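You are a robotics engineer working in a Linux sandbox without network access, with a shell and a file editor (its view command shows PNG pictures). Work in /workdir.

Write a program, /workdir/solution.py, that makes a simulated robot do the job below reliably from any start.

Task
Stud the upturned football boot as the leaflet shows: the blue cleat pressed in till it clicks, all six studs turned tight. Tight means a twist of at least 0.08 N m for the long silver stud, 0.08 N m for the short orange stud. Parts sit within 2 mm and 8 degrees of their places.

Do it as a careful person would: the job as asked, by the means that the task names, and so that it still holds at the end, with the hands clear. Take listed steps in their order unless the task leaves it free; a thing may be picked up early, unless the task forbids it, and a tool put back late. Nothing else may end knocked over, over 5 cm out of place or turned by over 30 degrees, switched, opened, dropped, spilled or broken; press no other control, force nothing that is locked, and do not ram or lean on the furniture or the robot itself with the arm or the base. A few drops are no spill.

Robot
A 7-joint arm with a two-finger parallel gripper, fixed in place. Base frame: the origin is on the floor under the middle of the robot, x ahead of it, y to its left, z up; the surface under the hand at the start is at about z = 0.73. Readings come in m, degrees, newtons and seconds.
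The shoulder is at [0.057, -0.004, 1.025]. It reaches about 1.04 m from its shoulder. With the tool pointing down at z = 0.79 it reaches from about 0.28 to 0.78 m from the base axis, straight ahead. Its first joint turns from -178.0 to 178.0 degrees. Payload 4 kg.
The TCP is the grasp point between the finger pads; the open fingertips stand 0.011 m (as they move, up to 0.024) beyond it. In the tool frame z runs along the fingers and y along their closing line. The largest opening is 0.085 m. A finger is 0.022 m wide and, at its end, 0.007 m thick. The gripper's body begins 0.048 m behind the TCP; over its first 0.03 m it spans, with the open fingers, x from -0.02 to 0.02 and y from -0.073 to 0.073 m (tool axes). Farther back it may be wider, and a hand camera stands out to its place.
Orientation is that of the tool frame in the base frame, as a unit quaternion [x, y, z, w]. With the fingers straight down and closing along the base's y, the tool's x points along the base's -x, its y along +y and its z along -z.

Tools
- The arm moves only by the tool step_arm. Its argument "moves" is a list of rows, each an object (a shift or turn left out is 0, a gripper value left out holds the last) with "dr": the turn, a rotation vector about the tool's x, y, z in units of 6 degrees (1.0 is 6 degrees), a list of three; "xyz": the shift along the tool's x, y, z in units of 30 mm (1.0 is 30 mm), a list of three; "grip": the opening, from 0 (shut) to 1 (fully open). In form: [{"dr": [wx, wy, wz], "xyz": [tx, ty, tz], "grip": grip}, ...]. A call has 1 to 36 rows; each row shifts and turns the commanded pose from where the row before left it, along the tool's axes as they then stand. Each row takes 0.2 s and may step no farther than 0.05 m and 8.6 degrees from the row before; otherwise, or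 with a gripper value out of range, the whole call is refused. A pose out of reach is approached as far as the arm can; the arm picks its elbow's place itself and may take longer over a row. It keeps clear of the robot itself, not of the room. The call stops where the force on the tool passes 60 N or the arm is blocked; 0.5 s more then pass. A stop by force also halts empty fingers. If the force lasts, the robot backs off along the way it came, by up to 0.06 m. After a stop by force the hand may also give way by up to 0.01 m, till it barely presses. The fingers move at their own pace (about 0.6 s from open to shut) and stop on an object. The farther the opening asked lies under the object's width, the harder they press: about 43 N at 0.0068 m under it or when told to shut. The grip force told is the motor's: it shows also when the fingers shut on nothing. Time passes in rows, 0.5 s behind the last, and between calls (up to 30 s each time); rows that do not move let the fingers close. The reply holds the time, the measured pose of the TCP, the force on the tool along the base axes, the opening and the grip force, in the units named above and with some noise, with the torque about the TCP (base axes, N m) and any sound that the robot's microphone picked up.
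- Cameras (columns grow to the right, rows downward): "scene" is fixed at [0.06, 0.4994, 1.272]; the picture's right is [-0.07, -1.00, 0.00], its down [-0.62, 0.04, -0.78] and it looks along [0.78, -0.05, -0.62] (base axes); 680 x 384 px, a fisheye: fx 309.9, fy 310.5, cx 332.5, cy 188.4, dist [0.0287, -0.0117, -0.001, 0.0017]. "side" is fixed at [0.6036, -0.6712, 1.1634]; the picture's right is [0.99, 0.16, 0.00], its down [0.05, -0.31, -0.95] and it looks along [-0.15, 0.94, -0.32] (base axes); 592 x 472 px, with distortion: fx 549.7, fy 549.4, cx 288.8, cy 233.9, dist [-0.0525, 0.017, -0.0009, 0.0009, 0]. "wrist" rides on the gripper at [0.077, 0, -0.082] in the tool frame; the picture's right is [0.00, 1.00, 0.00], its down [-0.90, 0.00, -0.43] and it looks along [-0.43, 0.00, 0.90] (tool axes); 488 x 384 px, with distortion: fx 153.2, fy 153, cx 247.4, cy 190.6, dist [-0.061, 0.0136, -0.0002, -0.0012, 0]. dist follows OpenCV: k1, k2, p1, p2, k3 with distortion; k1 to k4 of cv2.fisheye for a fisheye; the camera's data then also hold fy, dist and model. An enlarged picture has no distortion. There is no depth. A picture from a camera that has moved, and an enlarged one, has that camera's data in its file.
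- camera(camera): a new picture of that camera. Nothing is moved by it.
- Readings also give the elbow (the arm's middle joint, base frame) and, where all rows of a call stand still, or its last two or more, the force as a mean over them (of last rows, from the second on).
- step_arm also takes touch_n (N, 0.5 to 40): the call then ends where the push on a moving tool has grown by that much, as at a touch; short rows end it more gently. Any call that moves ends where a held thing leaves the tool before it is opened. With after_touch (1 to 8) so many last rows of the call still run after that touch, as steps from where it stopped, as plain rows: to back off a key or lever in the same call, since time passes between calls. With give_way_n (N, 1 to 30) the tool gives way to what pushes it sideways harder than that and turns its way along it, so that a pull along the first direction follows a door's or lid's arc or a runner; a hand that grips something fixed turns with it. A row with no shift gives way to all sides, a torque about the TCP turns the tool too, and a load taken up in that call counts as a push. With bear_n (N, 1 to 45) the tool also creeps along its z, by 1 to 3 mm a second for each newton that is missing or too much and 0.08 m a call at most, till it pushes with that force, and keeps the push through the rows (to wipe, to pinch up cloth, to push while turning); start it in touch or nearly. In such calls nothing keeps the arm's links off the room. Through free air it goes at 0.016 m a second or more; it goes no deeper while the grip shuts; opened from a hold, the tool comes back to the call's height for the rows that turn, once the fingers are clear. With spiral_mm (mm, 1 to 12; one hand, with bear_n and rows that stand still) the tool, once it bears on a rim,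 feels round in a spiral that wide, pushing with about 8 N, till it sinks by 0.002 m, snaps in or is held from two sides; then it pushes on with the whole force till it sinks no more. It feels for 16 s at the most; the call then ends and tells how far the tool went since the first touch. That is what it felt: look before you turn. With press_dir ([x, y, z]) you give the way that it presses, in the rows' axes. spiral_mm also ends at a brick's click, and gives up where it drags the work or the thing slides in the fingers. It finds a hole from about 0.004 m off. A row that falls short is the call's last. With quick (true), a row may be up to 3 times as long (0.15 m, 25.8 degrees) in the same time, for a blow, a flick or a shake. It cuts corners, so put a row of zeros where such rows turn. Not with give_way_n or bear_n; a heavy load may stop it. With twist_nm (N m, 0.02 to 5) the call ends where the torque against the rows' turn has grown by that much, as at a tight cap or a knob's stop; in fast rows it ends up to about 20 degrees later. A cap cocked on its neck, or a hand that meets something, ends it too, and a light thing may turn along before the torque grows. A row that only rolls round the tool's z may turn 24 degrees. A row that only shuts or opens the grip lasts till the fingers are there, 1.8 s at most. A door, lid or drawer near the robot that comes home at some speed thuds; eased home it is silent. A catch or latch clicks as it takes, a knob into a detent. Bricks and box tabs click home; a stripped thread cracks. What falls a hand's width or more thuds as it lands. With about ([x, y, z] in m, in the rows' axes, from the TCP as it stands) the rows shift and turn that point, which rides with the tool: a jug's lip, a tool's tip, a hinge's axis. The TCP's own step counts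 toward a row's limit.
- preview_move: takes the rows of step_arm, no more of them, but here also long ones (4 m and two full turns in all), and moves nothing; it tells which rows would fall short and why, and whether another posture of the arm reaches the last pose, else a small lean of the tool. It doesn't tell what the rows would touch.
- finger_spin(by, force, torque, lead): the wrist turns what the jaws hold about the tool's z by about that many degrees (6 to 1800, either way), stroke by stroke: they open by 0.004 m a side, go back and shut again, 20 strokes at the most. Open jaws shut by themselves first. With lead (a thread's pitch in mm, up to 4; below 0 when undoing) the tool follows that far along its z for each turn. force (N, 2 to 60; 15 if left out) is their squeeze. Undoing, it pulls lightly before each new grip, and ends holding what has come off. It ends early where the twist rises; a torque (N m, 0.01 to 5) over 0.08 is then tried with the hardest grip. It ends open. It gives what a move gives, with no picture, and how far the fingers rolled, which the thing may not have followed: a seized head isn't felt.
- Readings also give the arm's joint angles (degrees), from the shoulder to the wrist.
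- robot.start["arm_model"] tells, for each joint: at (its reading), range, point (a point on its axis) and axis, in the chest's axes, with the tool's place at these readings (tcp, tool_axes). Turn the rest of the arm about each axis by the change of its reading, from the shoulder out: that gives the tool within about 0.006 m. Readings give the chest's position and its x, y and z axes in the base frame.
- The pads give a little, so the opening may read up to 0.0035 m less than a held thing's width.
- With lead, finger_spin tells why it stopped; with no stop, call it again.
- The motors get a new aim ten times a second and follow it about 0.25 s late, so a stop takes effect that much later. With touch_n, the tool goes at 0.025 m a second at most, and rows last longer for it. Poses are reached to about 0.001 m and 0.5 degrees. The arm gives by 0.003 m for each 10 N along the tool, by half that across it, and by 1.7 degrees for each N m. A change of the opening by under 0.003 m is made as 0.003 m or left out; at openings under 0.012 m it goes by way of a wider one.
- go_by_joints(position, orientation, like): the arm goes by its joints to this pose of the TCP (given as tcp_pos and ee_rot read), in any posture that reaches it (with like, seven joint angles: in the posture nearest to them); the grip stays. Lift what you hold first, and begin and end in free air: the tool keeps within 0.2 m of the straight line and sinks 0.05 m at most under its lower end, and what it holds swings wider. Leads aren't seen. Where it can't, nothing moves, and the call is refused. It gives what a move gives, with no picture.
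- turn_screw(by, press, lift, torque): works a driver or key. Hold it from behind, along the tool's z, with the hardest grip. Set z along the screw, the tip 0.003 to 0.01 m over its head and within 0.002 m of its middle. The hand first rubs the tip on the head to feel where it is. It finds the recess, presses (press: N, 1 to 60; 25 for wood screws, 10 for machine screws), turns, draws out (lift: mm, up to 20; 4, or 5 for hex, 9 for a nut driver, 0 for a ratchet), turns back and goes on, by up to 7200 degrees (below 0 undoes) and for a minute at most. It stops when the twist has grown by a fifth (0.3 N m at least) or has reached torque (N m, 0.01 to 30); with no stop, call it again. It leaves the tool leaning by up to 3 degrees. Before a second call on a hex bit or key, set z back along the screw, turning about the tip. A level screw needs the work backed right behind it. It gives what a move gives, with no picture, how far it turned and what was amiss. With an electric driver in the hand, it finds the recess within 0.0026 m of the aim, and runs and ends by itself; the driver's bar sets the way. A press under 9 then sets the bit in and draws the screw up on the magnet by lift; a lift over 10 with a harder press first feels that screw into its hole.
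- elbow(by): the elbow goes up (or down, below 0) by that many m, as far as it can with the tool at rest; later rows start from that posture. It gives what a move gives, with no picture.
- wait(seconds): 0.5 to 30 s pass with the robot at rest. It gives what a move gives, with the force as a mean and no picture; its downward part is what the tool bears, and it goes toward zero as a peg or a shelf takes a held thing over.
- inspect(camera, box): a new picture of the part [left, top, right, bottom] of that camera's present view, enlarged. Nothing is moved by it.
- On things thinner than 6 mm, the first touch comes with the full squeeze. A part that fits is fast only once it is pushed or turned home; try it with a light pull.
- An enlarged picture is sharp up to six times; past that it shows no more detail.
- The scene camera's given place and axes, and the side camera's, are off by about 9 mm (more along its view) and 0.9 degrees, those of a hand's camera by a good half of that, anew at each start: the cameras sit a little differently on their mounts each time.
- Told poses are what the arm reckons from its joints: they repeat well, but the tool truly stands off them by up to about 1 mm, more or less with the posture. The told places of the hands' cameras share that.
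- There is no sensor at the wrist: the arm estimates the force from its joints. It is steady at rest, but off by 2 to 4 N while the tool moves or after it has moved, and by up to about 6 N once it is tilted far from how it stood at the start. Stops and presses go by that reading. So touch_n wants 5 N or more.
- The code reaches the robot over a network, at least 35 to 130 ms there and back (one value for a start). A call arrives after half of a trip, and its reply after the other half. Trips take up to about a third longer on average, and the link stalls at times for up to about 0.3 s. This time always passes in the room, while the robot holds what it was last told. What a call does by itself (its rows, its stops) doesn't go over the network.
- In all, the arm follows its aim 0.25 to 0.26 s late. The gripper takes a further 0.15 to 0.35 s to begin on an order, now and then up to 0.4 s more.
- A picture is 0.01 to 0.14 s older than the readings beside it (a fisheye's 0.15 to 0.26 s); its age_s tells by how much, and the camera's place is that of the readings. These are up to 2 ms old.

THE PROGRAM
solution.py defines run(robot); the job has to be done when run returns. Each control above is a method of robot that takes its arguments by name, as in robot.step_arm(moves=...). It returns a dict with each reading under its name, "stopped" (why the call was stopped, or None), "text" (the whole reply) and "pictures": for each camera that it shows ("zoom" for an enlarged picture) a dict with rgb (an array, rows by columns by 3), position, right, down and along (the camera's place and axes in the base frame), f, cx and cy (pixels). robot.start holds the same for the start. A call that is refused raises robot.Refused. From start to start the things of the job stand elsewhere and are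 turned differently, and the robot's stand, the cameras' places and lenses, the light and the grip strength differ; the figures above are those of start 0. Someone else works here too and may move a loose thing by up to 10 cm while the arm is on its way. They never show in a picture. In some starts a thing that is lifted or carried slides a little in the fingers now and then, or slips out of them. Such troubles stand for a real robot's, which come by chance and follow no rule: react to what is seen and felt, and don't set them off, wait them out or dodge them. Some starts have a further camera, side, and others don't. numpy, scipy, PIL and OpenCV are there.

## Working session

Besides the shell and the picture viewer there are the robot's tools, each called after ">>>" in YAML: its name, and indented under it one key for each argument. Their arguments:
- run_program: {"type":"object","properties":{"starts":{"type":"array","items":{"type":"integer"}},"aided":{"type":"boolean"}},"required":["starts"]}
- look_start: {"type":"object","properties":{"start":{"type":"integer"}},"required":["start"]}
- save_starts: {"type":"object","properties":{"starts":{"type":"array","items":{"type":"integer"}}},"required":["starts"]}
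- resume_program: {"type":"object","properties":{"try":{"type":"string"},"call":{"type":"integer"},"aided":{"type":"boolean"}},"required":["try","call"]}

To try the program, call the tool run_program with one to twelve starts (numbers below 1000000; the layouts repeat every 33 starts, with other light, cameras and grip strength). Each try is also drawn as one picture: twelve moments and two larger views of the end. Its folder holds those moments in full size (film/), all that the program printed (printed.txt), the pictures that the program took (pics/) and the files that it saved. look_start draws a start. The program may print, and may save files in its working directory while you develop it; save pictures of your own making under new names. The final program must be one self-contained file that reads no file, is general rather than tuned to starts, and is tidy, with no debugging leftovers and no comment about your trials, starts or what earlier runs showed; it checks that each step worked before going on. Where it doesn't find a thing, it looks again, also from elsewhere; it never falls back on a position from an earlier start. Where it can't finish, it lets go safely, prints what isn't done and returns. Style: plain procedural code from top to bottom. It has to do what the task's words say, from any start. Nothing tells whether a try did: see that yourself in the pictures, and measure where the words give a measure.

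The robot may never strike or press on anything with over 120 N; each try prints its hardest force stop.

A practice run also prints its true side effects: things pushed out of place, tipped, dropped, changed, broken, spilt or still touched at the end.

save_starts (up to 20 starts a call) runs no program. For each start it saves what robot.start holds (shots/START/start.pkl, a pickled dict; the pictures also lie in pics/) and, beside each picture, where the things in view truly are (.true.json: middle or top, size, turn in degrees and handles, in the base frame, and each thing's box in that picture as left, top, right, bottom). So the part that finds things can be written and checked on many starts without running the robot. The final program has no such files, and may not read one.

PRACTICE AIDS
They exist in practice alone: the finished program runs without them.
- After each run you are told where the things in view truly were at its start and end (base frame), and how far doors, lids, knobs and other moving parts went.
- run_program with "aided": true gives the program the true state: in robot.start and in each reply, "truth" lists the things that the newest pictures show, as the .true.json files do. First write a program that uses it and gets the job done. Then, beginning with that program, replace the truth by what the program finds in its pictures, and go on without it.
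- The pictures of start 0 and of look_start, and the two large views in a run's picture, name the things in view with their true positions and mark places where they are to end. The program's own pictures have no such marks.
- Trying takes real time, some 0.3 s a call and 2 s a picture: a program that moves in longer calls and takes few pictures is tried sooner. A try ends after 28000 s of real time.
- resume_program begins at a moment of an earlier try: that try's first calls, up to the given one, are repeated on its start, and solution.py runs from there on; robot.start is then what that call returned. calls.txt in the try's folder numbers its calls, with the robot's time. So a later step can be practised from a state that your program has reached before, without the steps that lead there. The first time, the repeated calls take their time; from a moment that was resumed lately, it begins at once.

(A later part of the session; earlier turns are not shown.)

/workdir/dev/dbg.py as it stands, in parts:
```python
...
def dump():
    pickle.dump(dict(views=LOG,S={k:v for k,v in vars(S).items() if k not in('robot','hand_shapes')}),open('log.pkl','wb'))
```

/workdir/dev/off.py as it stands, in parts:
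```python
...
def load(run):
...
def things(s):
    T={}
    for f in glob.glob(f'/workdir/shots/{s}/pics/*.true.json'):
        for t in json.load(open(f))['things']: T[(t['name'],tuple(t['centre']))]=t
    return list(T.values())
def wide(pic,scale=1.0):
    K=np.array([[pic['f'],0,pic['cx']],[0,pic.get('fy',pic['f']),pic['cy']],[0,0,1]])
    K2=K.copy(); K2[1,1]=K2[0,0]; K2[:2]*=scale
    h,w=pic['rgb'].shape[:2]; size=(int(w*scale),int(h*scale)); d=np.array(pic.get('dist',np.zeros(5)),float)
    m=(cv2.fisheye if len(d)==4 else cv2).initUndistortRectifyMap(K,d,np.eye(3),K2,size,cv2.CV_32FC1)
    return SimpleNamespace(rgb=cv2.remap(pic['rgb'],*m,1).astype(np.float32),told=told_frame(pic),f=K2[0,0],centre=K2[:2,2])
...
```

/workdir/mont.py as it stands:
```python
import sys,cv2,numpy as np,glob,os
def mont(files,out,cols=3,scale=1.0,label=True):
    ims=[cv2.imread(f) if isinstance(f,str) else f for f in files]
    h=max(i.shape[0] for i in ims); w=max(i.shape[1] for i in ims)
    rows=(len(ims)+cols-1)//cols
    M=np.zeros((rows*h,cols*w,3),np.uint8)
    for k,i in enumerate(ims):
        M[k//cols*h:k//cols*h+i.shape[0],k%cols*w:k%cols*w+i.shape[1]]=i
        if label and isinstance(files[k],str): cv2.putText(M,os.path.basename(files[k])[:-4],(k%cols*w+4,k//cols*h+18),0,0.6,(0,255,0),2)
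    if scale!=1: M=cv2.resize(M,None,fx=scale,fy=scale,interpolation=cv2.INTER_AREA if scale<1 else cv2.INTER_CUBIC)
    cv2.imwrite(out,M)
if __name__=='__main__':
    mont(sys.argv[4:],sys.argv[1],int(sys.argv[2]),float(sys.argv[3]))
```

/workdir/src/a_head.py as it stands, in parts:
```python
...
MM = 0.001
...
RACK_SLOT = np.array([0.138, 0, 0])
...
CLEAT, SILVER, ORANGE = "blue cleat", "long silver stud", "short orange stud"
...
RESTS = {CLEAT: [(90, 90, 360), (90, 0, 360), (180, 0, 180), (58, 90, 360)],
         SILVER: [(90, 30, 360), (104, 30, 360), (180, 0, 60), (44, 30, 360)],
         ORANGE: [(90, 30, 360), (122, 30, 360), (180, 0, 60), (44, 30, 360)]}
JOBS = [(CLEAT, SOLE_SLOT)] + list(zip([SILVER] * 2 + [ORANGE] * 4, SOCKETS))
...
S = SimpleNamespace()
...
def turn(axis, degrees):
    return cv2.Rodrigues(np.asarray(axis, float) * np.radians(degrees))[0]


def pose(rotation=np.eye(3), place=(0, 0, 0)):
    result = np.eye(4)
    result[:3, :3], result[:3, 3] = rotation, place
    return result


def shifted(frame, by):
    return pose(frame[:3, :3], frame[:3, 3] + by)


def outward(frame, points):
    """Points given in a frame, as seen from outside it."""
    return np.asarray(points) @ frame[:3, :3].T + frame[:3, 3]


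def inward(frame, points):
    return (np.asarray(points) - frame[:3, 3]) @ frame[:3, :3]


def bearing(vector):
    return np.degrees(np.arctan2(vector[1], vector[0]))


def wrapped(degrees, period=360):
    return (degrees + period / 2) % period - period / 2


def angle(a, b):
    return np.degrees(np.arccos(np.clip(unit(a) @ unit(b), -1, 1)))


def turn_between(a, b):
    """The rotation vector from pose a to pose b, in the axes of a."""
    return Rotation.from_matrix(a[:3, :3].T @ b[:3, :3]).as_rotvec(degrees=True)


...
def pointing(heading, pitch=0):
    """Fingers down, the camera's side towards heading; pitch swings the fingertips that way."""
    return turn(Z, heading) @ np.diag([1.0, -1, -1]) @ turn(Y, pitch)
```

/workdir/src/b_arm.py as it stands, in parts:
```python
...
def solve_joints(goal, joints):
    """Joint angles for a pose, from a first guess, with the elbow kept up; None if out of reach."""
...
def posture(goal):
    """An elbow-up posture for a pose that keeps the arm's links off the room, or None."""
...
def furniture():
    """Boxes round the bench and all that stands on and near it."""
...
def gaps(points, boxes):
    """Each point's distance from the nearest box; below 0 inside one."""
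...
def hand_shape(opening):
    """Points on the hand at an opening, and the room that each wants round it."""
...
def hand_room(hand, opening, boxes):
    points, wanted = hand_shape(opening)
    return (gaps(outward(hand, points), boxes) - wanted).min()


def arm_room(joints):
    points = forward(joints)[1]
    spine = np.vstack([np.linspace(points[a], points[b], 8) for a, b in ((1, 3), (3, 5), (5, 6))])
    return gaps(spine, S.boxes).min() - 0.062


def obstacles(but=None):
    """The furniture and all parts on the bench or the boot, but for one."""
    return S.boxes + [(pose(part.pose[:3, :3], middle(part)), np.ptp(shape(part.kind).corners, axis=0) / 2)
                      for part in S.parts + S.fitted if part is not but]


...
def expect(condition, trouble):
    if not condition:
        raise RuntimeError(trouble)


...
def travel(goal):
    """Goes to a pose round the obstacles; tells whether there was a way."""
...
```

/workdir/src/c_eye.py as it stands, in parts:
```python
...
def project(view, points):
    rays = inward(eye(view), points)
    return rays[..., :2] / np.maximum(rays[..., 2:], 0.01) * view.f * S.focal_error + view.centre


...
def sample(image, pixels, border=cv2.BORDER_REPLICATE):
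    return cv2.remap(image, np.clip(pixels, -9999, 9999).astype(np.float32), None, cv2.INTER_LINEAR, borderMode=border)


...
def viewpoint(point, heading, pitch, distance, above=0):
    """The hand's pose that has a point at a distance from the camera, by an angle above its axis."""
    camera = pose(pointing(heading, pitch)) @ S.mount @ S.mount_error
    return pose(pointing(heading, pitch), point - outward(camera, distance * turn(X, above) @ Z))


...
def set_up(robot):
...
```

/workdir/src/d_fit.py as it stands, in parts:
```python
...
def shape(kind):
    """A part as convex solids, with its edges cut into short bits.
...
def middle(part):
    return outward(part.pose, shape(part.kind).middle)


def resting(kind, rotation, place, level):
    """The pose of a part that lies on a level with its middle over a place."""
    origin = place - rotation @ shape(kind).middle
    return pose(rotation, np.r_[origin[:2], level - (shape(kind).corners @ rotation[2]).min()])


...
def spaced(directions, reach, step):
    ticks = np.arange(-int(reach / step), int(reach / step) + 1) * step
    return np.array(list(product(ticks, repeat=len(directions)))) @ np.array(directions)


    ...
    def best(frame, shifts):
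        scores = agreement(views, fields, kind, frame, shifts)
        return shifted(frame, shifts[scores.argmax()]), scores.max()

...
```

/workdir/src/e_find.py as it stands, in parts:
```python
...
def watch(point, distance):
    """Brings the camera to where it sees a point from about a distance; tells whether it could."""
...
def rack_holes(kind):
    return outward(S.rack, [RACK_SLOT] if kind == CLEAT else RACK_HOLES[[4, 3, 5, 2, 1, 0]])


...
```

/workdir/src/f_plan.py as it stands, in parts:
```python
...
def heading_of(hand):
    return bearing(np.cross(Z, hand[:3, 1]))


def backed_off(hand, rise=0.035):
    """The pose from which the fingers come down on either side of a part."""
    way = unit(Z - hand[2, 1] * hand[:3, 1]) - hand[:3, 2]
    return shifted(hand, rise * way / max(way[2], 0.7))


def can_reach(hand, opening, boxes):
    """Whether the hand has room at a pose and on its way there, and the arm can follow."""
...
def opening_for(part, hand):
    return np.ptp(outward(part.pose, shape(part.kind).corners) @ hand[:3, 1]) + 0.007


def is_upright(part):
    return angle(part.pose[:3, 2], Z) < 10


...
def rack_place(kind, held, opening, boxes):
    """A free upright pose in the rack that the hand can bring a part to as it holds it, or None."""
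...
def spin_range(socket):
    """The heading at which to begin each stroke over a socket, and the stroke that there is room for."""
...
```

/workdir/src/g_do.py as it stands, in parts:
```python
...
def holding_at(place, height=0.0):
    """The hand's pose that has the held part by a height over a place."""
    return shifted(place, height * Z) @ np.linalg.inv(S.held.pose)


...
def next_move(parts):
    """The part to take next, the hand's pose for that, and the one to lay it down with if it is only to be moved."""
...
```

```bash
cd /workdir && cat > dev/racks.py <<'E'
exec(open('/workdir/dev/off.py').read())
R={}
xs=np.linspace(-.15,.15,12)
inn=np.array([[x,y,0] for x in xs for y in (-.012,.012)]+[[x,y,0] for x in (-.158,.158) for y in (-.012,-.008,.008,.012)])
out=np.array([[x,y,0] for x in xs for y in (-.023,.023)]+[[x,y,0] for x in (-.167,.167) for y in (-.012,-.008,.008,.012)])
sole=np.array([[x,.158+y,.117] for x in (-.115,-.06,.01,.04,.115) for y in (-.012,.012)])
for s in range(33):
    st=pickle.load(open(f'shots/{s}/start.pkl','rb')); set_up(SimpleNamespace(start=st)); V=[]
    for c in ('side','scene'):
        pic=st['pictures'][c]; v=wide(pic)
        T=[t for t in json.load(open(f'shots/{s}/pics/000_{c}.true.json'))['things'] if 'box' in t and ('stud' in t['name'] or 'cleat' in t['name'])]
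        if len(T)<4: continue
        K=np.array([[pic['f'],0,pic['cx']],[0,pic.get('fy',pic['f']),pic['cy']],[0,0,1]]); d=np.array(pic['dist'],float)
        u=np.array([[(t['box'][0]+t['box'][2])/2-.5,(t['box'][1]+t['box'][3])/2-.5] for t in T])[None]
        u=(cv2.fisheye if len(d)==4 else cv2).undistortPoints(u,K,d).reshape(-1,2)*v.f+v.centre
        v.centre=v.centre+np.median(u-project(v,[t['centre'] for t in T]),0); V.append(v); break
    m=np.mean([t['centre'] for t in things(s) if 'stud' in t['name']],0); m[2]=.746
    pl=m+spaced([X,Y],.16,.002); best=(-9,)
    for yaw in range(-180,180,45):
        Rr=turn(Z,yaw); sc=0
        for v in V:
            g=np.log(v.rgb[...,1]+10); f=lambda q:sample(g,project(v,pl[:,None]+q@Rr.T))
            a=f(inn); sc=sc+np.tanh((a-f(out))/.4).mean(1)+.3*np.tanh((f(sole)-a.mean(1)[:,None])/.2).mean(1)
        if sc.max()>best[0]: best=(sc.max(),yaw,pl[sc.argmax()])
    R[s]=pose(turn(Z,best[1]),best[2]); print(s,'%.2f'%best[0],best[1],(best[2][:2]/MM).round(),'robot',inward(R[s],[0,0,0])[:2],end=' | ' if s%3<2 else '\n')
pickle.dump(R,open('dev/racks.pkl','wb'))
E
python3 dev/racks.py
```

```text
0 1.14 -45 [501. -28.] robot [-0.37 -0.33] | 1 1.19 -45 [469.  81.] robot [-0.27 -0.39] | 2 0.96 -90 [ 486. -323.] robot [-0.32 -0.49]
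3 1.16 -45 [536.   6.] robot [-0.38 -0.38] | 4 1.14 -45 [540.   8.] robot [-0.38 -0.39] | 5 1.18 -45 [609. -65.] robot [-0.48 -0.38]
6 1.14 -45 [502.  40.] robot [-0.33 -0.38] | 7 1.15 -45 [538.  77.] robot [-0.33 -0.43] | 8 1.12 -45 [540.   8.] robot [-0.38 -0.39]
9 1.15 -45 [467.  80.] robot [-0.27 -0.39] | 10 1.10 -45 [502.  42.] robot [-0.33 -0.38] | 11 1.19 -45 [577.  45.] robot [-0.38 -0.44]
12 1.17 -45 [540.  76.] robot [-0.33 -0.44] | 13 1.17 -45 [574. 115.] robot [-0.32 -0.49] | 14 1.16 -45 [608. 149.] robot [-0.32 -0.54]
15 1.09 -45 [504.  42.] robot [-0.33 -0.39] | 16 1.16 0 [276. 386.] robot [-0.28 -0.39] | 17 1.17 -45 [538.   7.] robot [-0.38 -0.39]
18 1.15 -45 [608.  77.] robot [-0.38 -0.48] | 19 1.08 -90 [438. 424.] robot [ 0.42 -0.44] | 20 1.11 -45 [505. -29.] robot [-0.38 -0.34]
21 1.08 -45 [610.   7.] robot [-0.43 -0.44] | 22 1.16 -45 [573. -29.] robot [-0.43 -0.38] | 23 1.12 -45 [470.   4.] robot [-0.33 -0.34]
24 1.06 -45 [610.   5.] robot [-0.43 -0.43] | 25 1.16 -45 [574. 111.] robot [-0.33 -0.48] | 26 1.09 -45 [540.   5.] robot [-0.38 -0.39]
27 1.11 -180 [ 273. -487.] robot [ 0.27 -0.49] | 28 1.15 -90 [ 386. -374.] robot [-0.37 -0.39] | 29 1.12 -45 [576. 113.] robot [-0.33 -0.49]
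30 1.11 -45 [503.  43.] robot [-0.33 -0.39] | 31 1.13 -45 [503. 118.] robot [-0.27 -0.44] | 32 1.16 -180 [ 276. -491.] robot [ 0.28 -0.49]
```

```bash
cd /workdir && cat > dev/sim.py <<'E'
exec(open('/workdir/dev/off.py').read())
import time,collections
RK=pickle.load(open('/workdir/dev/racks.pkl','rb'))
KIND=lambda n: CLEAT if 'cleat' in n else SILVER if 'silver' in n else ORANGE
def swing(goal,j): S.aim=S.hand=goal; S.joints=j; return {'stopped':None}
def go(goal):
    j=solve_joints(goal,S.joints); expect(j is not None,'IK slide'); S.aim=S.hand=goal; S.joints=j
def rest(): pass
def setup(s,rnd=None):
    st=pickle.load(open(f'/workdir/shots/{s}/start.pkl','rb')); set_up(SimpleNamespace(start=st,Refused=KeyError))
    S.rack=RK[s]; S.boot=S.rack@pose(place=[0,.158,.117]); T=things(s)
    L=[t for t in T if 'leaf' in t['name']]
    F=pose(turn(Z,L[0]['yaw']),np.r_[L[0]['centre'][:2],.73]) if L else S.rack@pose(place=[-.38,.13,-.016])
    S.leaflet=F@pose(turn(X,-29),[.21,-.0965,.002]); S.boxes=furniture()
    for t in T:
        if 'stud' in t['name'] or 'cleat' in t['name']:
            k=KIND(t['name']); c=np.array(t['centre']); tilt=t['tilt']; yaw=t['yaw']-(90 if k==CLEAT else 0)
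            if rnd is not None:
                while True:
                    c=outward(S.rack,[rnd.uniform(-.21,.21),rnd.uniform(-.05,.1),0]); yaw=rnd.uniform(0,360)
                    tilt,roll,_=RESTS[k][rnd.choice(4,p=[.85,.07,.05,.03])]
                    F=resting(k,turn(Z,yaw)@turn(Y,tilt)@turn(Z,roll),c,.73)
                    if gaps(outward(F,shape(k).corners),S.boxes[1:]).min()>0 and all(np.linalg.norm(middle(p)-c)>.03 for p in S.parts) and np.hypot(*c[:2])<.8: break
            elif tilt==0: F=pose(turn(Z,yaw),min(rack_holes(k),key=lambda h:np.linalg.norm(h-c)))
            else: F=resting(k,turn(Z,yaw)@turn(Y,90 if abs(tilt-90)<5 else tilt)@turn(Z,RESTS[k][0][1]),c,.73)
            S.parts.append(SimpleNamespace(kind=k,pose=F))
    g=viewpoint(outward(S.rack,[0,.07,0]),bearing(S.rack[:3,0])+90,25,.38,5); swing(g,posture(g)); S.width=.03
def desc(p): return '%s(%d,%d)t%db%d'%(p.kind.split()[1][0],*inward(S.rack,middle(p))[:2]/MM,angle(p.pose[:3,2],Z),wrapped(bearing(p.pose[:3,2])-bearing(S.rack[:3,0])))
def sim(s,rnd=None):
    setup(s,rnd); log=''; t0=time.time()
    try:
      for kind,target in JOBS:
        for st in [(0, 0.03, 0), (-0.14, 0.03, 0), (0.16, 0.03, 0)][:3 if kind==CLEAT else 1]:
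            if not watch(outward(S.rack,st),.27): log+='[nowatch %s]'%st[0]
        for n in range(8):
            parts=[p for p in S.parts if p.kind==kind]; part=parts[0]
            part,hand,put=next_move(parts); S.width=opening_for(part,hand); d=desc(part)
            expect(travel(backed_off(hand)),'way to part'); go(hand)
            S.parts=[p for p in S.parts if p is not part]; S.held=SimpleNamespace(kind=part.kind,pose=np.linalg.inv(hand)@part.pose); S.width-=.007
            go(backed_off(hand))
            if put is not None:
                expect(travel(backed_off(put)),'way to put'); F=put@S.held.pose; log+='L' if part.kind==kind else 'N'
                if n>=2: log+=d
                tilt=angle(F[:3,2],Z)
                if 70<tilt<110: F=resting(part.kind,turn(Z,bearing(F[:3,2]))@turn(Y,90)@turn(Z,RESTS[part.kind][0][1]),outward(F,shape(part.kind).middle),.73)
            elif is_upright(part): break
            else:
                F=rack_place(kind,S.held.pose,S.width+.005,obstacles()); expect(F is not None,'rack place')
                expect(travel(holding_at(F,.026)),'way to rack'); go(holding_at(F,.002)); go(backed_off(S.hand)); log+='S%d'%round(angle(S.hand[:3,2],-Z))
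            S.parts.insert(0,SimpleNamespace(kind=part.kind,pose=F)); S.held=None
        else: raise RuntimeError('loop')
        sock=outward(S.boot,target)
        if kind==CLEAT: place=min([pose(S.boot[:3,:3]@turn(Z,y),sock) for y in (0,180)],key=lambda p:np.linalg.norm(turn_between(S.hand,holding_at(p))))
        else:
            h,stroke=spin_range(sock); place=pose(turn(Z,h-heading_of(np.linalg.inv(S.held.pose))),sock)
            if stroke<120: log+='/%d'%stroke
        expect(travel(holding_at(place,.026)),'way to boot'); go(holding_at(place)); go(backed_off(S.hand)); S.held=None; S.width=.025
        S.fitted.append(SimpleNamespace(kind=kind,pose=place)); log+=' '
    except RuntimeError as e: log+=' FAIL %s %s'%(e,desc(part))
    return '%d %s %.0fs'%(s,log,time.time()-t0)
def job(a): return sim(a%33,np.random.default_rng(a) if a>=33 else None)
if __name__=='__main__':
    from multiprocessing import Pool
    cv2.setNumThreads(1)
    for r in Pool(2).imap(job,eval(sys.argv[1])): print(r,flush=True)
E
export OMP_NUM_THREADS=1 OPENBLAS_NUM_THREADS=1; time timeout 570 python3 dev/sim.py "range(33)"
```

```text
0 LLLc(-119,60)t90b-70Lc(-119,60)t90b-70Lc(-119,60)t90b-70Lc(-119,60)t90b-70Lc(-119,60)t90b-70Lc(-119,60)t90b-70 FAIL loop c(-119,60)t90b-70 99s
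1  FAIL way to rack c(225,50)t90b-119 4s
2 LLLc(210,0)t90b-70Lc(210,0)t90b-70Lc(210,0)t90b-70Lc(210,0)t90b-70Lc(210,0)t90b-70Lc(210,0)t90b-70 FAIL loop c(210,0)t90b-70 75s
3 LLLc(210,0)t90b-70Lc(210,0)t90b-70Lc(209,0)t90b-70Lc(210,0)t90b-70Lc(209,0)t90b-70Lc(210,0)t90b-70 FAIL loop c(210,0)t90b-70 51s
4 LLLc(209,0)t90b-70Lc(209,0)t90b-70Lc(210,0)t90b-70Lc(210,0)t90b-70Lc(210,0)t90b-70Lc(209,0)t90b-70 FAIL loop c(209,0)t90b-70 72s
5 LLLc(30,59)t90b90Lc(29,59)t90b90Lc(30,59)t90b90Lc(29,59)t90b90Lc(29,59)t90b90Lc(29,59)t90b90 FAIL loop c(29,59)t90b90 61s
6 LS90 S90/60 LS90/60 S90/60 S90 LS90 LS90  47s
7  FAIL way to rack c(214,57)t90b52 6s
8 NNNs(-80,59)t90b-70Ns(-80,59)t90b-70Ns(-80,59)t90b-70Ns(-80,59)t90b-70Ns(-80,59)t90b-70Ns(-80,59)t90b-70 FAIL loop s(-80,59)t90b-70 32s
9 LLLc(209,0)t90b-70Lc(210,0)t90b-70Lc(209,0)t90b-70Lc(210,0)t90b-70Lc(210,0)t90b-70Lc(210,0)t90b-70 FAIL loop c(210,0)t90b-70 64s
10 LS90 LS82 FAIL way to part s(45,0)t0b45 17s
11 LLLc(-9,60)t90b45Lc(-9,60)t90b45Lc(-9,60)t90b45Lc(-9,60)t90b45Lc(-9,60)t90b45Lc(-9,60)t90b45 FAIL loop c(-9,60)t90b45 74s
12 LLLc(100,60)t90b-70Lc(100,59)t90b-70Lc(100,60)t90b-70Lc(100,60)t90b-70Lc(100,59)t90b-70Lc(100,60)t90b-70 FAIL loop c(100,60)t90b-70 60s
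13 L FAIL way to rack c(159,59)t90b-110 10s
14 LLLc(159,60)t90b-70Lc(159,59)t90b-70Lc(160,60)t90b-70Lc(160,60)t90b-70Lc(160,60)t90b-70Lc(160,60)t90b-70 FAIL loop c(160,60)t90b-70 58s
15 LLLc(209,19)t90b-70Lc(210,20)t90b-70Lc(210,20)t90b-70Lc(210,20)t90b-70Lc(210,20)t90b-70Lc(210,20)t90b-70 FAIL loop c(210,20)t90b-70 81s
16 L FAIL way to rack c(220,79)t90b45 9s
17 LLLc(180,80)t90b-70Lc(180,80)t90b-70Lc(180,80)t90b-70Lc(179,80)t90b-70Lc(180,80)t90b-70Lc(179,80)t90b-70 FAIL loop c(179,80)t90b-70 63s
18 LLLc(210,0)t90b-70Lc(210,0)t90b-70Lc(210,0)t90b-70Lc(210,0)t90b-70Lc(210,0)t90b-70Lc(210,0)t90b-70 FAIL loop c(210,0)t90b-70 46s
19 LS90 LS90 FAIL there is no room to turn the hand over the socket s(45,0)t0b90 13s
20 LLLc(-29,59)t90b-180Lc(-29,59)t90b-180Lc(-29,59)t90b-180Lc(-29,59)t90b-180Lc(-29,59)t90b-180Lc(-29,59)t90b-180 FAIL loop c(-29,59)t90b-180 92s
21 LLLc(10,60)t90b90Lc(10,60)t90b90Lc(10,60)t90b90Lc(10,60)t90b90Lc(10,60)t90b90Lc(10,60)t90b90 FAIL loop c(10,60)t90b90 51s
real	9m30.015s
user	0m0.611s
sys	0m0.104s
```

```bash
cd /workdir && pkill -f dev/sim.py; ls src; cat > dev/s2.py <<'E'
__name__='x'
exec(open('/workdir/dev/sim.py').read())
for s in (0,2,5,14,23,1,19):
    setup(s); S.parts=[]
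    if s==0: print(S.arm.limits, S.arm.hand_length)
    for pitch in (90,82,74,60):
        h=S.rack@pose(pointing(90,pitch),RACK_SLOT+[0,.005,.0143])
        g=backed_off(h); wrist=g[:3,3]-S.arm.hand_length*g[:3,2]-S.arm.shoulder
        roll=wrapped(heading_of(g)-bearing(wrist)); out=[]
        for seed in ([bearing(wrist),40,0,90,0,-40,roll],[bearing(wrist),60,0,110,np.sign(roll)*50,-80,0],[bearing(wrist),60,0,110,-np.sign(roll)*50,-80,0]):
            j=solve_joints(g,np.array(seed,float)); out.append(None if j is None else (j.round().astype(int).tolist(),round(arm_room(j),3)))
        print(s,pitch,'room %.1f'%(hand_room(h,.032,S.boxes)/MM),'r %.2f'%np.linalg.norm(wrist),out)
E
OMP_NUM_THREADS=1 python3 dev/s2.py
```

```text
a_head.py
b_arm.py
c_eye.py
d_fit.py
e_find.py
f_plan.py
g_do.py
[[-171. -122. -171.    6. -171. -113. -171.]
 [ 171.  122.  171.  141.  171.  113.  171.]] 0.33380057068407604
0 90 room 1.3 r 0.53 [([-52, 79, 4, 89, 96, -95, -11], np.float64(0.087)), ([-51, 79, 4, 89, 96, -95, -11], np.float64(0.087)), ([-51, 79, 4, 89, 96, -95, -11], np.float64(0.087))]
0 82 room 2.9 r 0.51 [([-51, 73, 3, 94, 98, -87, -13], np.float64(0.087)), ([-51, 73, 3, 94, 98, -87, -13], np.float64(0.087)), ([-51, 73, 3, 94, 98, -87, -13], np.float64(0.087))]
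0 74 room 3.2 r 0.49 [([-49, 67, 3, 97, 99, -79, -16], np.float64(0.087)), ([-49, 67, 3, 97, 99, -79, -16], np.float64(0.087)), ([-49, 67, 3, 97, 99, -79, -16], np.float64(0.087))]
0 60 room 4.3 r 0.47 [([-45, 57, 3, 101, 102, -65, -24], np.float64(0.088)), ([-45, 57, 3, 101, 102, -65, -24], np.float64(0.088)), ([-45, 57, 3, 101, 102, -65, -24], np.float64(0.088))]
2 90 room 1.3 r 0.52 [([-80, 79, 3, 91, 81, -91, -10], np.float64(0.085)), ([-80, 79, 3, 91, 81, -91, -10], np.float64(0.085)), ([-80, 79, 3, 91, 81, -91, -10], np.float64(0.085))]
2 82 room 2.9 r 0.50 [([-80, 73, 3, 95, 82, -83, -12], np.float64(0.085)), ([-80, 73, 3, 95, 82, -83, -12], np.float64(0.085)), ([-80, 73, 3, 95, 82, -83, -12], np.float64(0.085))]
2 74 room 3.2 r 0.49 [([-78, 67, 2, 98, 83, -74, -16], np.float64(0.085)), ([-78, 67, 2, 98, 83, -74, -16], np.float64(0.085)), ([-78, 67, 2, 98, 83, -74, -16], np.float64(0.085))]
2 60 room 4.3 r 0.48 [([-74, 57, 2, 100, 89, -58, -27], np.float64(0.085)), ([-74, 57, 2, 100, 89, -59, -27], np.float64(0.085)), ([-74, 57, 2, 100, 89, -58, -27], np.float64(0.085))]
5 90 room 1.3 r 0.62 [([-45, 84, 4, 67, 88, -94, -29], np.float64(0.088)), ([-45, 84, 4, 67, 88, -94, -29], np.float64(0.088)), ([-45, 84, 4, 67, 88, -94, -29], np.float64(0.088))]
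5 82 room 2.9 r 0.60 [([-44, 78, 4, 71, 92, -87, -31], np.float64(0.088)), ([-44, 78, 4, 71, 92, -87, -31], np.float64(0.088)), ([-44, 78, 4, 71, 92, -87, -31], np.float64(0.088))]
5 74 room 3.2 r 0.59 [([-43, 72, 4, 75, 96, -79, -34], np.float64(0.088)), ([-43, 72, 4, 75, 96, -79, -34], np.float64(0.088)), ([-43, 72, 4, 75, 96, -79, -34], np.float64(0.088))]
5 60 room 4.3 r 0.58 [([-39, 64, 4, 78, 104, -67, -42], np.float64(0.088)), ([-39, 64, 4, 78, 104, -67, -42], np.float64(0.088)), ([-39, 64, 4, 78, 104, -67, -42], np.float64(0.088))]
14 90 room 1.3 r 0.50 [([-26, 78, 2, 97, 72, -91, -6], np.float64(0.088)), ([-26, 78, 3, 97, 72, -91, -6], np.float64(0.088)), ([-26, 78, 3, 97, 72, -91, -6], np.float64(0.088))]
14 82 room 2.9 r 0.48 [([-26, 72, 2, 100, 72, -81, -8], np.float64(0.09)), ([-26, 72, 2, 100, 72, -81, -8], np.float64(0.09)), ([-26, 72, 2, 100, 72, -81, -8], np.float64(0.09))]
14 74 room 3.2 r 0.47 [([-24, 66, 2, 103, 73, -72, -12], np.float64(0.09)), ([-24, 66, 2, 103, 73, -72, -12], np.float64(0.09)), ([-24, 66, 2, 103, 73, -72, -12], np.float64(0.09))]
14 60 room 4.3 r 0.46 [([-20, 57, 1, 103, 78, -55, -24], np.float64(0.09)), ([-20, 57, 1, 103, 78, -55, -24], np.float64(0.09)), ([-20, 57, 1, 103, 78, -55, -24], np.float64(0.09))]
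23 90 room 1.3 r 0.49 [([-52, 78, 3, 98, 98, -93, -3], np.float64(0.087)), ([-52, 78, 3, 98, 98, -94, -3], np.float64(0.087)), ([-52, 78, 3, 98, 98, -94, -3], np.float64(0.087))]
23 82 room 2.9 r 0.47 [([-52, 72, 3, 103, 98, -85, -5], np.float64(0.087)), ([-51, 72, 3, 103, 98, -85, -5], np.float64(0.087)), ([-51, 72, 3, 103, 98, -85, -5], np.float64(0.087))]
23 74 room 3.2 r 0.45 [([-50, 66, 2, 106, 98, -77, -8], np.float64(0.087)), ([-50, 66, 3, 106, 98, -77, -8], np.float64(0.087)), ([-50, 66, 3, 106, 98, -77, -8], np.float64(0.087))]
23 60 room 4.3 r 0.43 [([-45, 55, 2, 110, 99, -63, -17], np.float64(0.088)), ([-45, 55, 2, 110, 99, -63, -17], np.float64(0.088)), ([-45, 55, 2, 110, 99, -63, -17], np.float64(0.088))]
1 90 room 1.3 r 0.44 [([-46, 79, 2, 109, 92, -92, 8], np.float64(0.088)), ([-46, 79, 3, 109, 92, -92, 8], np.float64(0.088)), ([-46, 79, 3, 109, 92, -92, 8], np.float64(0.088))]
1 82 room 2.9 r 0.41 [([-45, 72, 2, 113, 90, -84, 6], np.float64(0.088)), ([-45, 72, 2, 113, 90, -84, 6], np.float64(0.088)), ([-45, 72, 2, 113, 90, -84, 6], np.float64(0.088))]
1 74 room 3.2 r 0.39 [([-43, 65, 1, 117, 88, -75, 2], np.float64(0.088)), ([-43, 65, 2, 117, 88, -75, 2], np.float64(0.088)), ([-43, 65, 2, 117, 88, -75, 2], np.float64(0.088))]
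1 60 room 4.3 r 0.38 [([-38, 54, 1, 120, 87, -60, -7], np.float64(0.089)), ([-38, 54, 1, 120, 87, -60, -7], np.float64(0.089)), ([-38, 54, 1, 120, 87, -60, -7], np.float64(0.089))]
19 90 room 1.3 r 0.37 [([86, 82, -2, 122, -87, -93, -25], np.float64(0.01)), ([86, 82, -2, 122, -87, -93, -24], np.float64(0.01)), ([86, 82, -2, 122, -87, -93, -24], np.float64(0.01))]
19 82 room 2.9 r 0.34 [([85, 75, -1, 127, -83, -85, -22], np.float64(0.036)), ([85, 75, -1, 127, -83, -85, -22], np.float64(0.036)), ([85, 75, -1, 127, -83, -85, -22], np.float64(0.036))]
19 74 room 3.2 r 0.32 [([83, 68, 0, 131, -78, -77, -19], np.float64(0.053)), ([83, 68, 0, 131, -78, -78, -19], np.float64(0.053)), ([82, 68, 0, 131, -78, -78, -19], np.float64(0.053))]
19 60 room 4.3 r 0.30 [([76, 54, 0, 134, -71, -62, -9], np.float64(0.064)), ([76, 54, 0, 134, -71, -62, -9], np.float64(0.064)), ([76, 54, 0, 134, -71, -62, -9], np.float64(0.064))]
```

```bash
cd /workdir && cat > dev/s2.py <<'E'
__name__='x'
exec(open('/workdir/dev/sim.py').read())
def why(hand,op,boxes):
    pts,w=hand_shape(op); P=outward(hand,pts); g=np.array([gaps(P,[b])-w for b in boxes]); i,j=np.unravel_index(g.argmin(),g.shape)
    return '%.1f box%d pt%s'%(g.min()/MM,i,(pts[j]/MM).round())
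if 1:
  setup(0); S.parts=[]
  part=SimpleNamespace(kind=CLEAT,pose=resting(CLEAT,S.rack[:3,:3]@turn(Z,-70)@turn(Y,90)@turn(Z,90),outward(S.rack,[.21,0,0]),.73))
  for roll,lean,depth in product((90,270),(90,82),(4,3)):
    rotation=pointing(roll,lean); aside = 11 + (depth * np.cos(np.radians(lean)) - 5) / np.sin(np.radians(lean))
    G=pose(rotation,(4.3*Z+rotation@[aside,0,depth])*MM); hand=part.pose@G
    if hand[2,2]>-.7: continue
    op=opening_for(part,hand); print(roll,lean,depth,op,why(hand,op,S.boxes),can_reach(hand,op,S.boxes))
    for yaw in (0,180):
        h=pose(S.rack[:3,:3]@turn(Z,yaw),outward(S.rack,RACK_SLOT)+.004*Z)@G
        print('    ',[why(backed_off(h,r),op+.004,S.boxes) for r in (0,.008,.02,.035)])
E
OMP_NUM_THREADS=1 python3 dev/s2.py
```

```text
270 90 4 0.02780000000000004 1.4 box0 pt[-11.  14.   0.] True
     ['-35.0 box10 pt[   8.   45. -298.]', '-43.0 box10 pt[  -8.  -45. -298.]', '-55.0 box10 pt[ -43.  -16. -298.]', '-70.0 box10 pt[   8.   45. -298.]']
     ['1.3 box1 pt[-11.  16. -19.]', '10.5 box1 pt[-11. -16. -19.]', '22.8 box1 pt[-11.  16.   0.]', '40.1 box1 pt[-11.  20.   0.]']
270 90 3 0.02780000000000004 2.4 box0 pt[-11.  14.   0.] True
     ['-36.0 box10 pt[   8.   45. -298.]', '-44.0 box10 pt[   8.   45. -298.]', '-56.0 box10 pt[ -43.  -16. -298.]', '-71.0 box10 pt[   8.   45. -298.]']
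     ['1.3 box1 pt[-11.  16. -19.]', '10.8 box1 pt[-11.  16. -11.]', '22.8 box1 pt[-11.  16.   0.]', '40.5 box1 pt[-11.  20.   0.]']
270 82 4 0.02780000000000004 -1.0 box0 pt[11. 14.  0.] False
     ['-37.6 box10 pt[ -46.    0. -298.]', '-44.6 box10 pt[ -46.    0. -298.]', '-55.0 box10 pt[ -46.    0. -298.]', '-68.1 box10 pt[ -46.    0. -298.]']
     ['2.8 box1 pt[-11.  16.   0.]', '10.8 box1 pt[-11.  16.   0.]', '22.8 box1 pt[-11.  16.   0.]', '39.0 box1 pt[-11. -23.   0.]']
270 82 3 0.02780000000000004 -0.0 box0 pt[11. 14.  0.] False
     ['-38.6 box10 pt[ -46.    0. -298.]', '-45.6 box10 pt[ -46.    0. -298.]', '-56.0 box10 pt[ -46.    0. -298.]', '-69.1 box10 pt[ -46.    0. -298.]']
     ['2.8 box1 pt[-11.  16.   0.]', '10.8 box1 pt[-11.  16.   0.]', '22.8 box1 pt[-11.  16.   0.]', '39.2 box1 pt[-11. -23.   0.]']
```

```bash
cd /workdir && cat >> dev/s2.py <<'E'
  G=pose(pointing(270,90),(4.3*Z+pointing(270,90)@[6,0,4])*MM)
  for s in (0,2,3,4,5,9,11,12):
    setup(s); B=obstacles(); hole=outward(S.rack,RACK_SLOT)
    h=pose(S.rack[:3,:3]@turn(Z,180),hole+.004*Z)@G; t=pose(S.rack[:3,:3]@pointing(0),hole+.003*Z)
    print(s,rack_place(CLEAT,np.linalg.inv(G),.0278,B) is not None,why(h,.032,B),can_reach(h,.032,B),can_reach(shifted(h,.022*Z),.028,B),why(t,.03,B),can_reach(t,.03,B),posture(backed_off(h)))
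E
OMP_NUM_THREADS=1 python3 dev/s2.py | tail -8
```

```text
0 False 1.3 box1 pt[-11.  16. -19.] False False 2.5 box1 pt[-11.  15.   0.] True [-56.06  79.37  -3.15  89.37 -79.11  89.06 168.36]
2 False 1.3 box1 pt[-11.  16. -19.] False False 2.5 box1 pt[-11.  15.   0.] True [-85.01  79.15  -3.62  91.42 -95.02  85.58 170.93]
3 False 1.3 box1 pt[-11.  16. -19.] False False 2.5 box1 pt[-11.  15.   0.] True [-50.26  79.29  -3.34  90.16 -84.82  87.63 169.2 ]
4 False 1.3 box1 pt[-11.  16. -19.] False False 2.5 box1 pt[-11.  15.   0.] True [-49.77  79.33  -3.37  89.93 -85.3   87.53 169.02]
5 False -1.9 box15 pt[-11. -16. -32.] False True -0.8 box15 pt[ 0. 22.  0.] False [-49.51  84.13  -4.24  66.79 -84.38  88.32 150.67]
9 False -8.4 box19 pt[-19.  27. -49.] False True 2.5 box1 pt[-11.  15.   0.] True [-46.33  78.75   2.43 109.06  92.12 -92.11   7.87]
11 False 1.3 box1 pt[-11.  16. -19.] False False 2.5 box1 pt[-11.  15.   0.] True [-43.55  79.32  -3.59  89.92 -91.41  86.15 169.33]
12 True 1.3 box1 pt[-11.  16. -19.] True True 2.5 box1 pt[-11.  15.   0.] True [-39.34  78.35   2.77  99.4   84.79 -92.49  -2.49]
```

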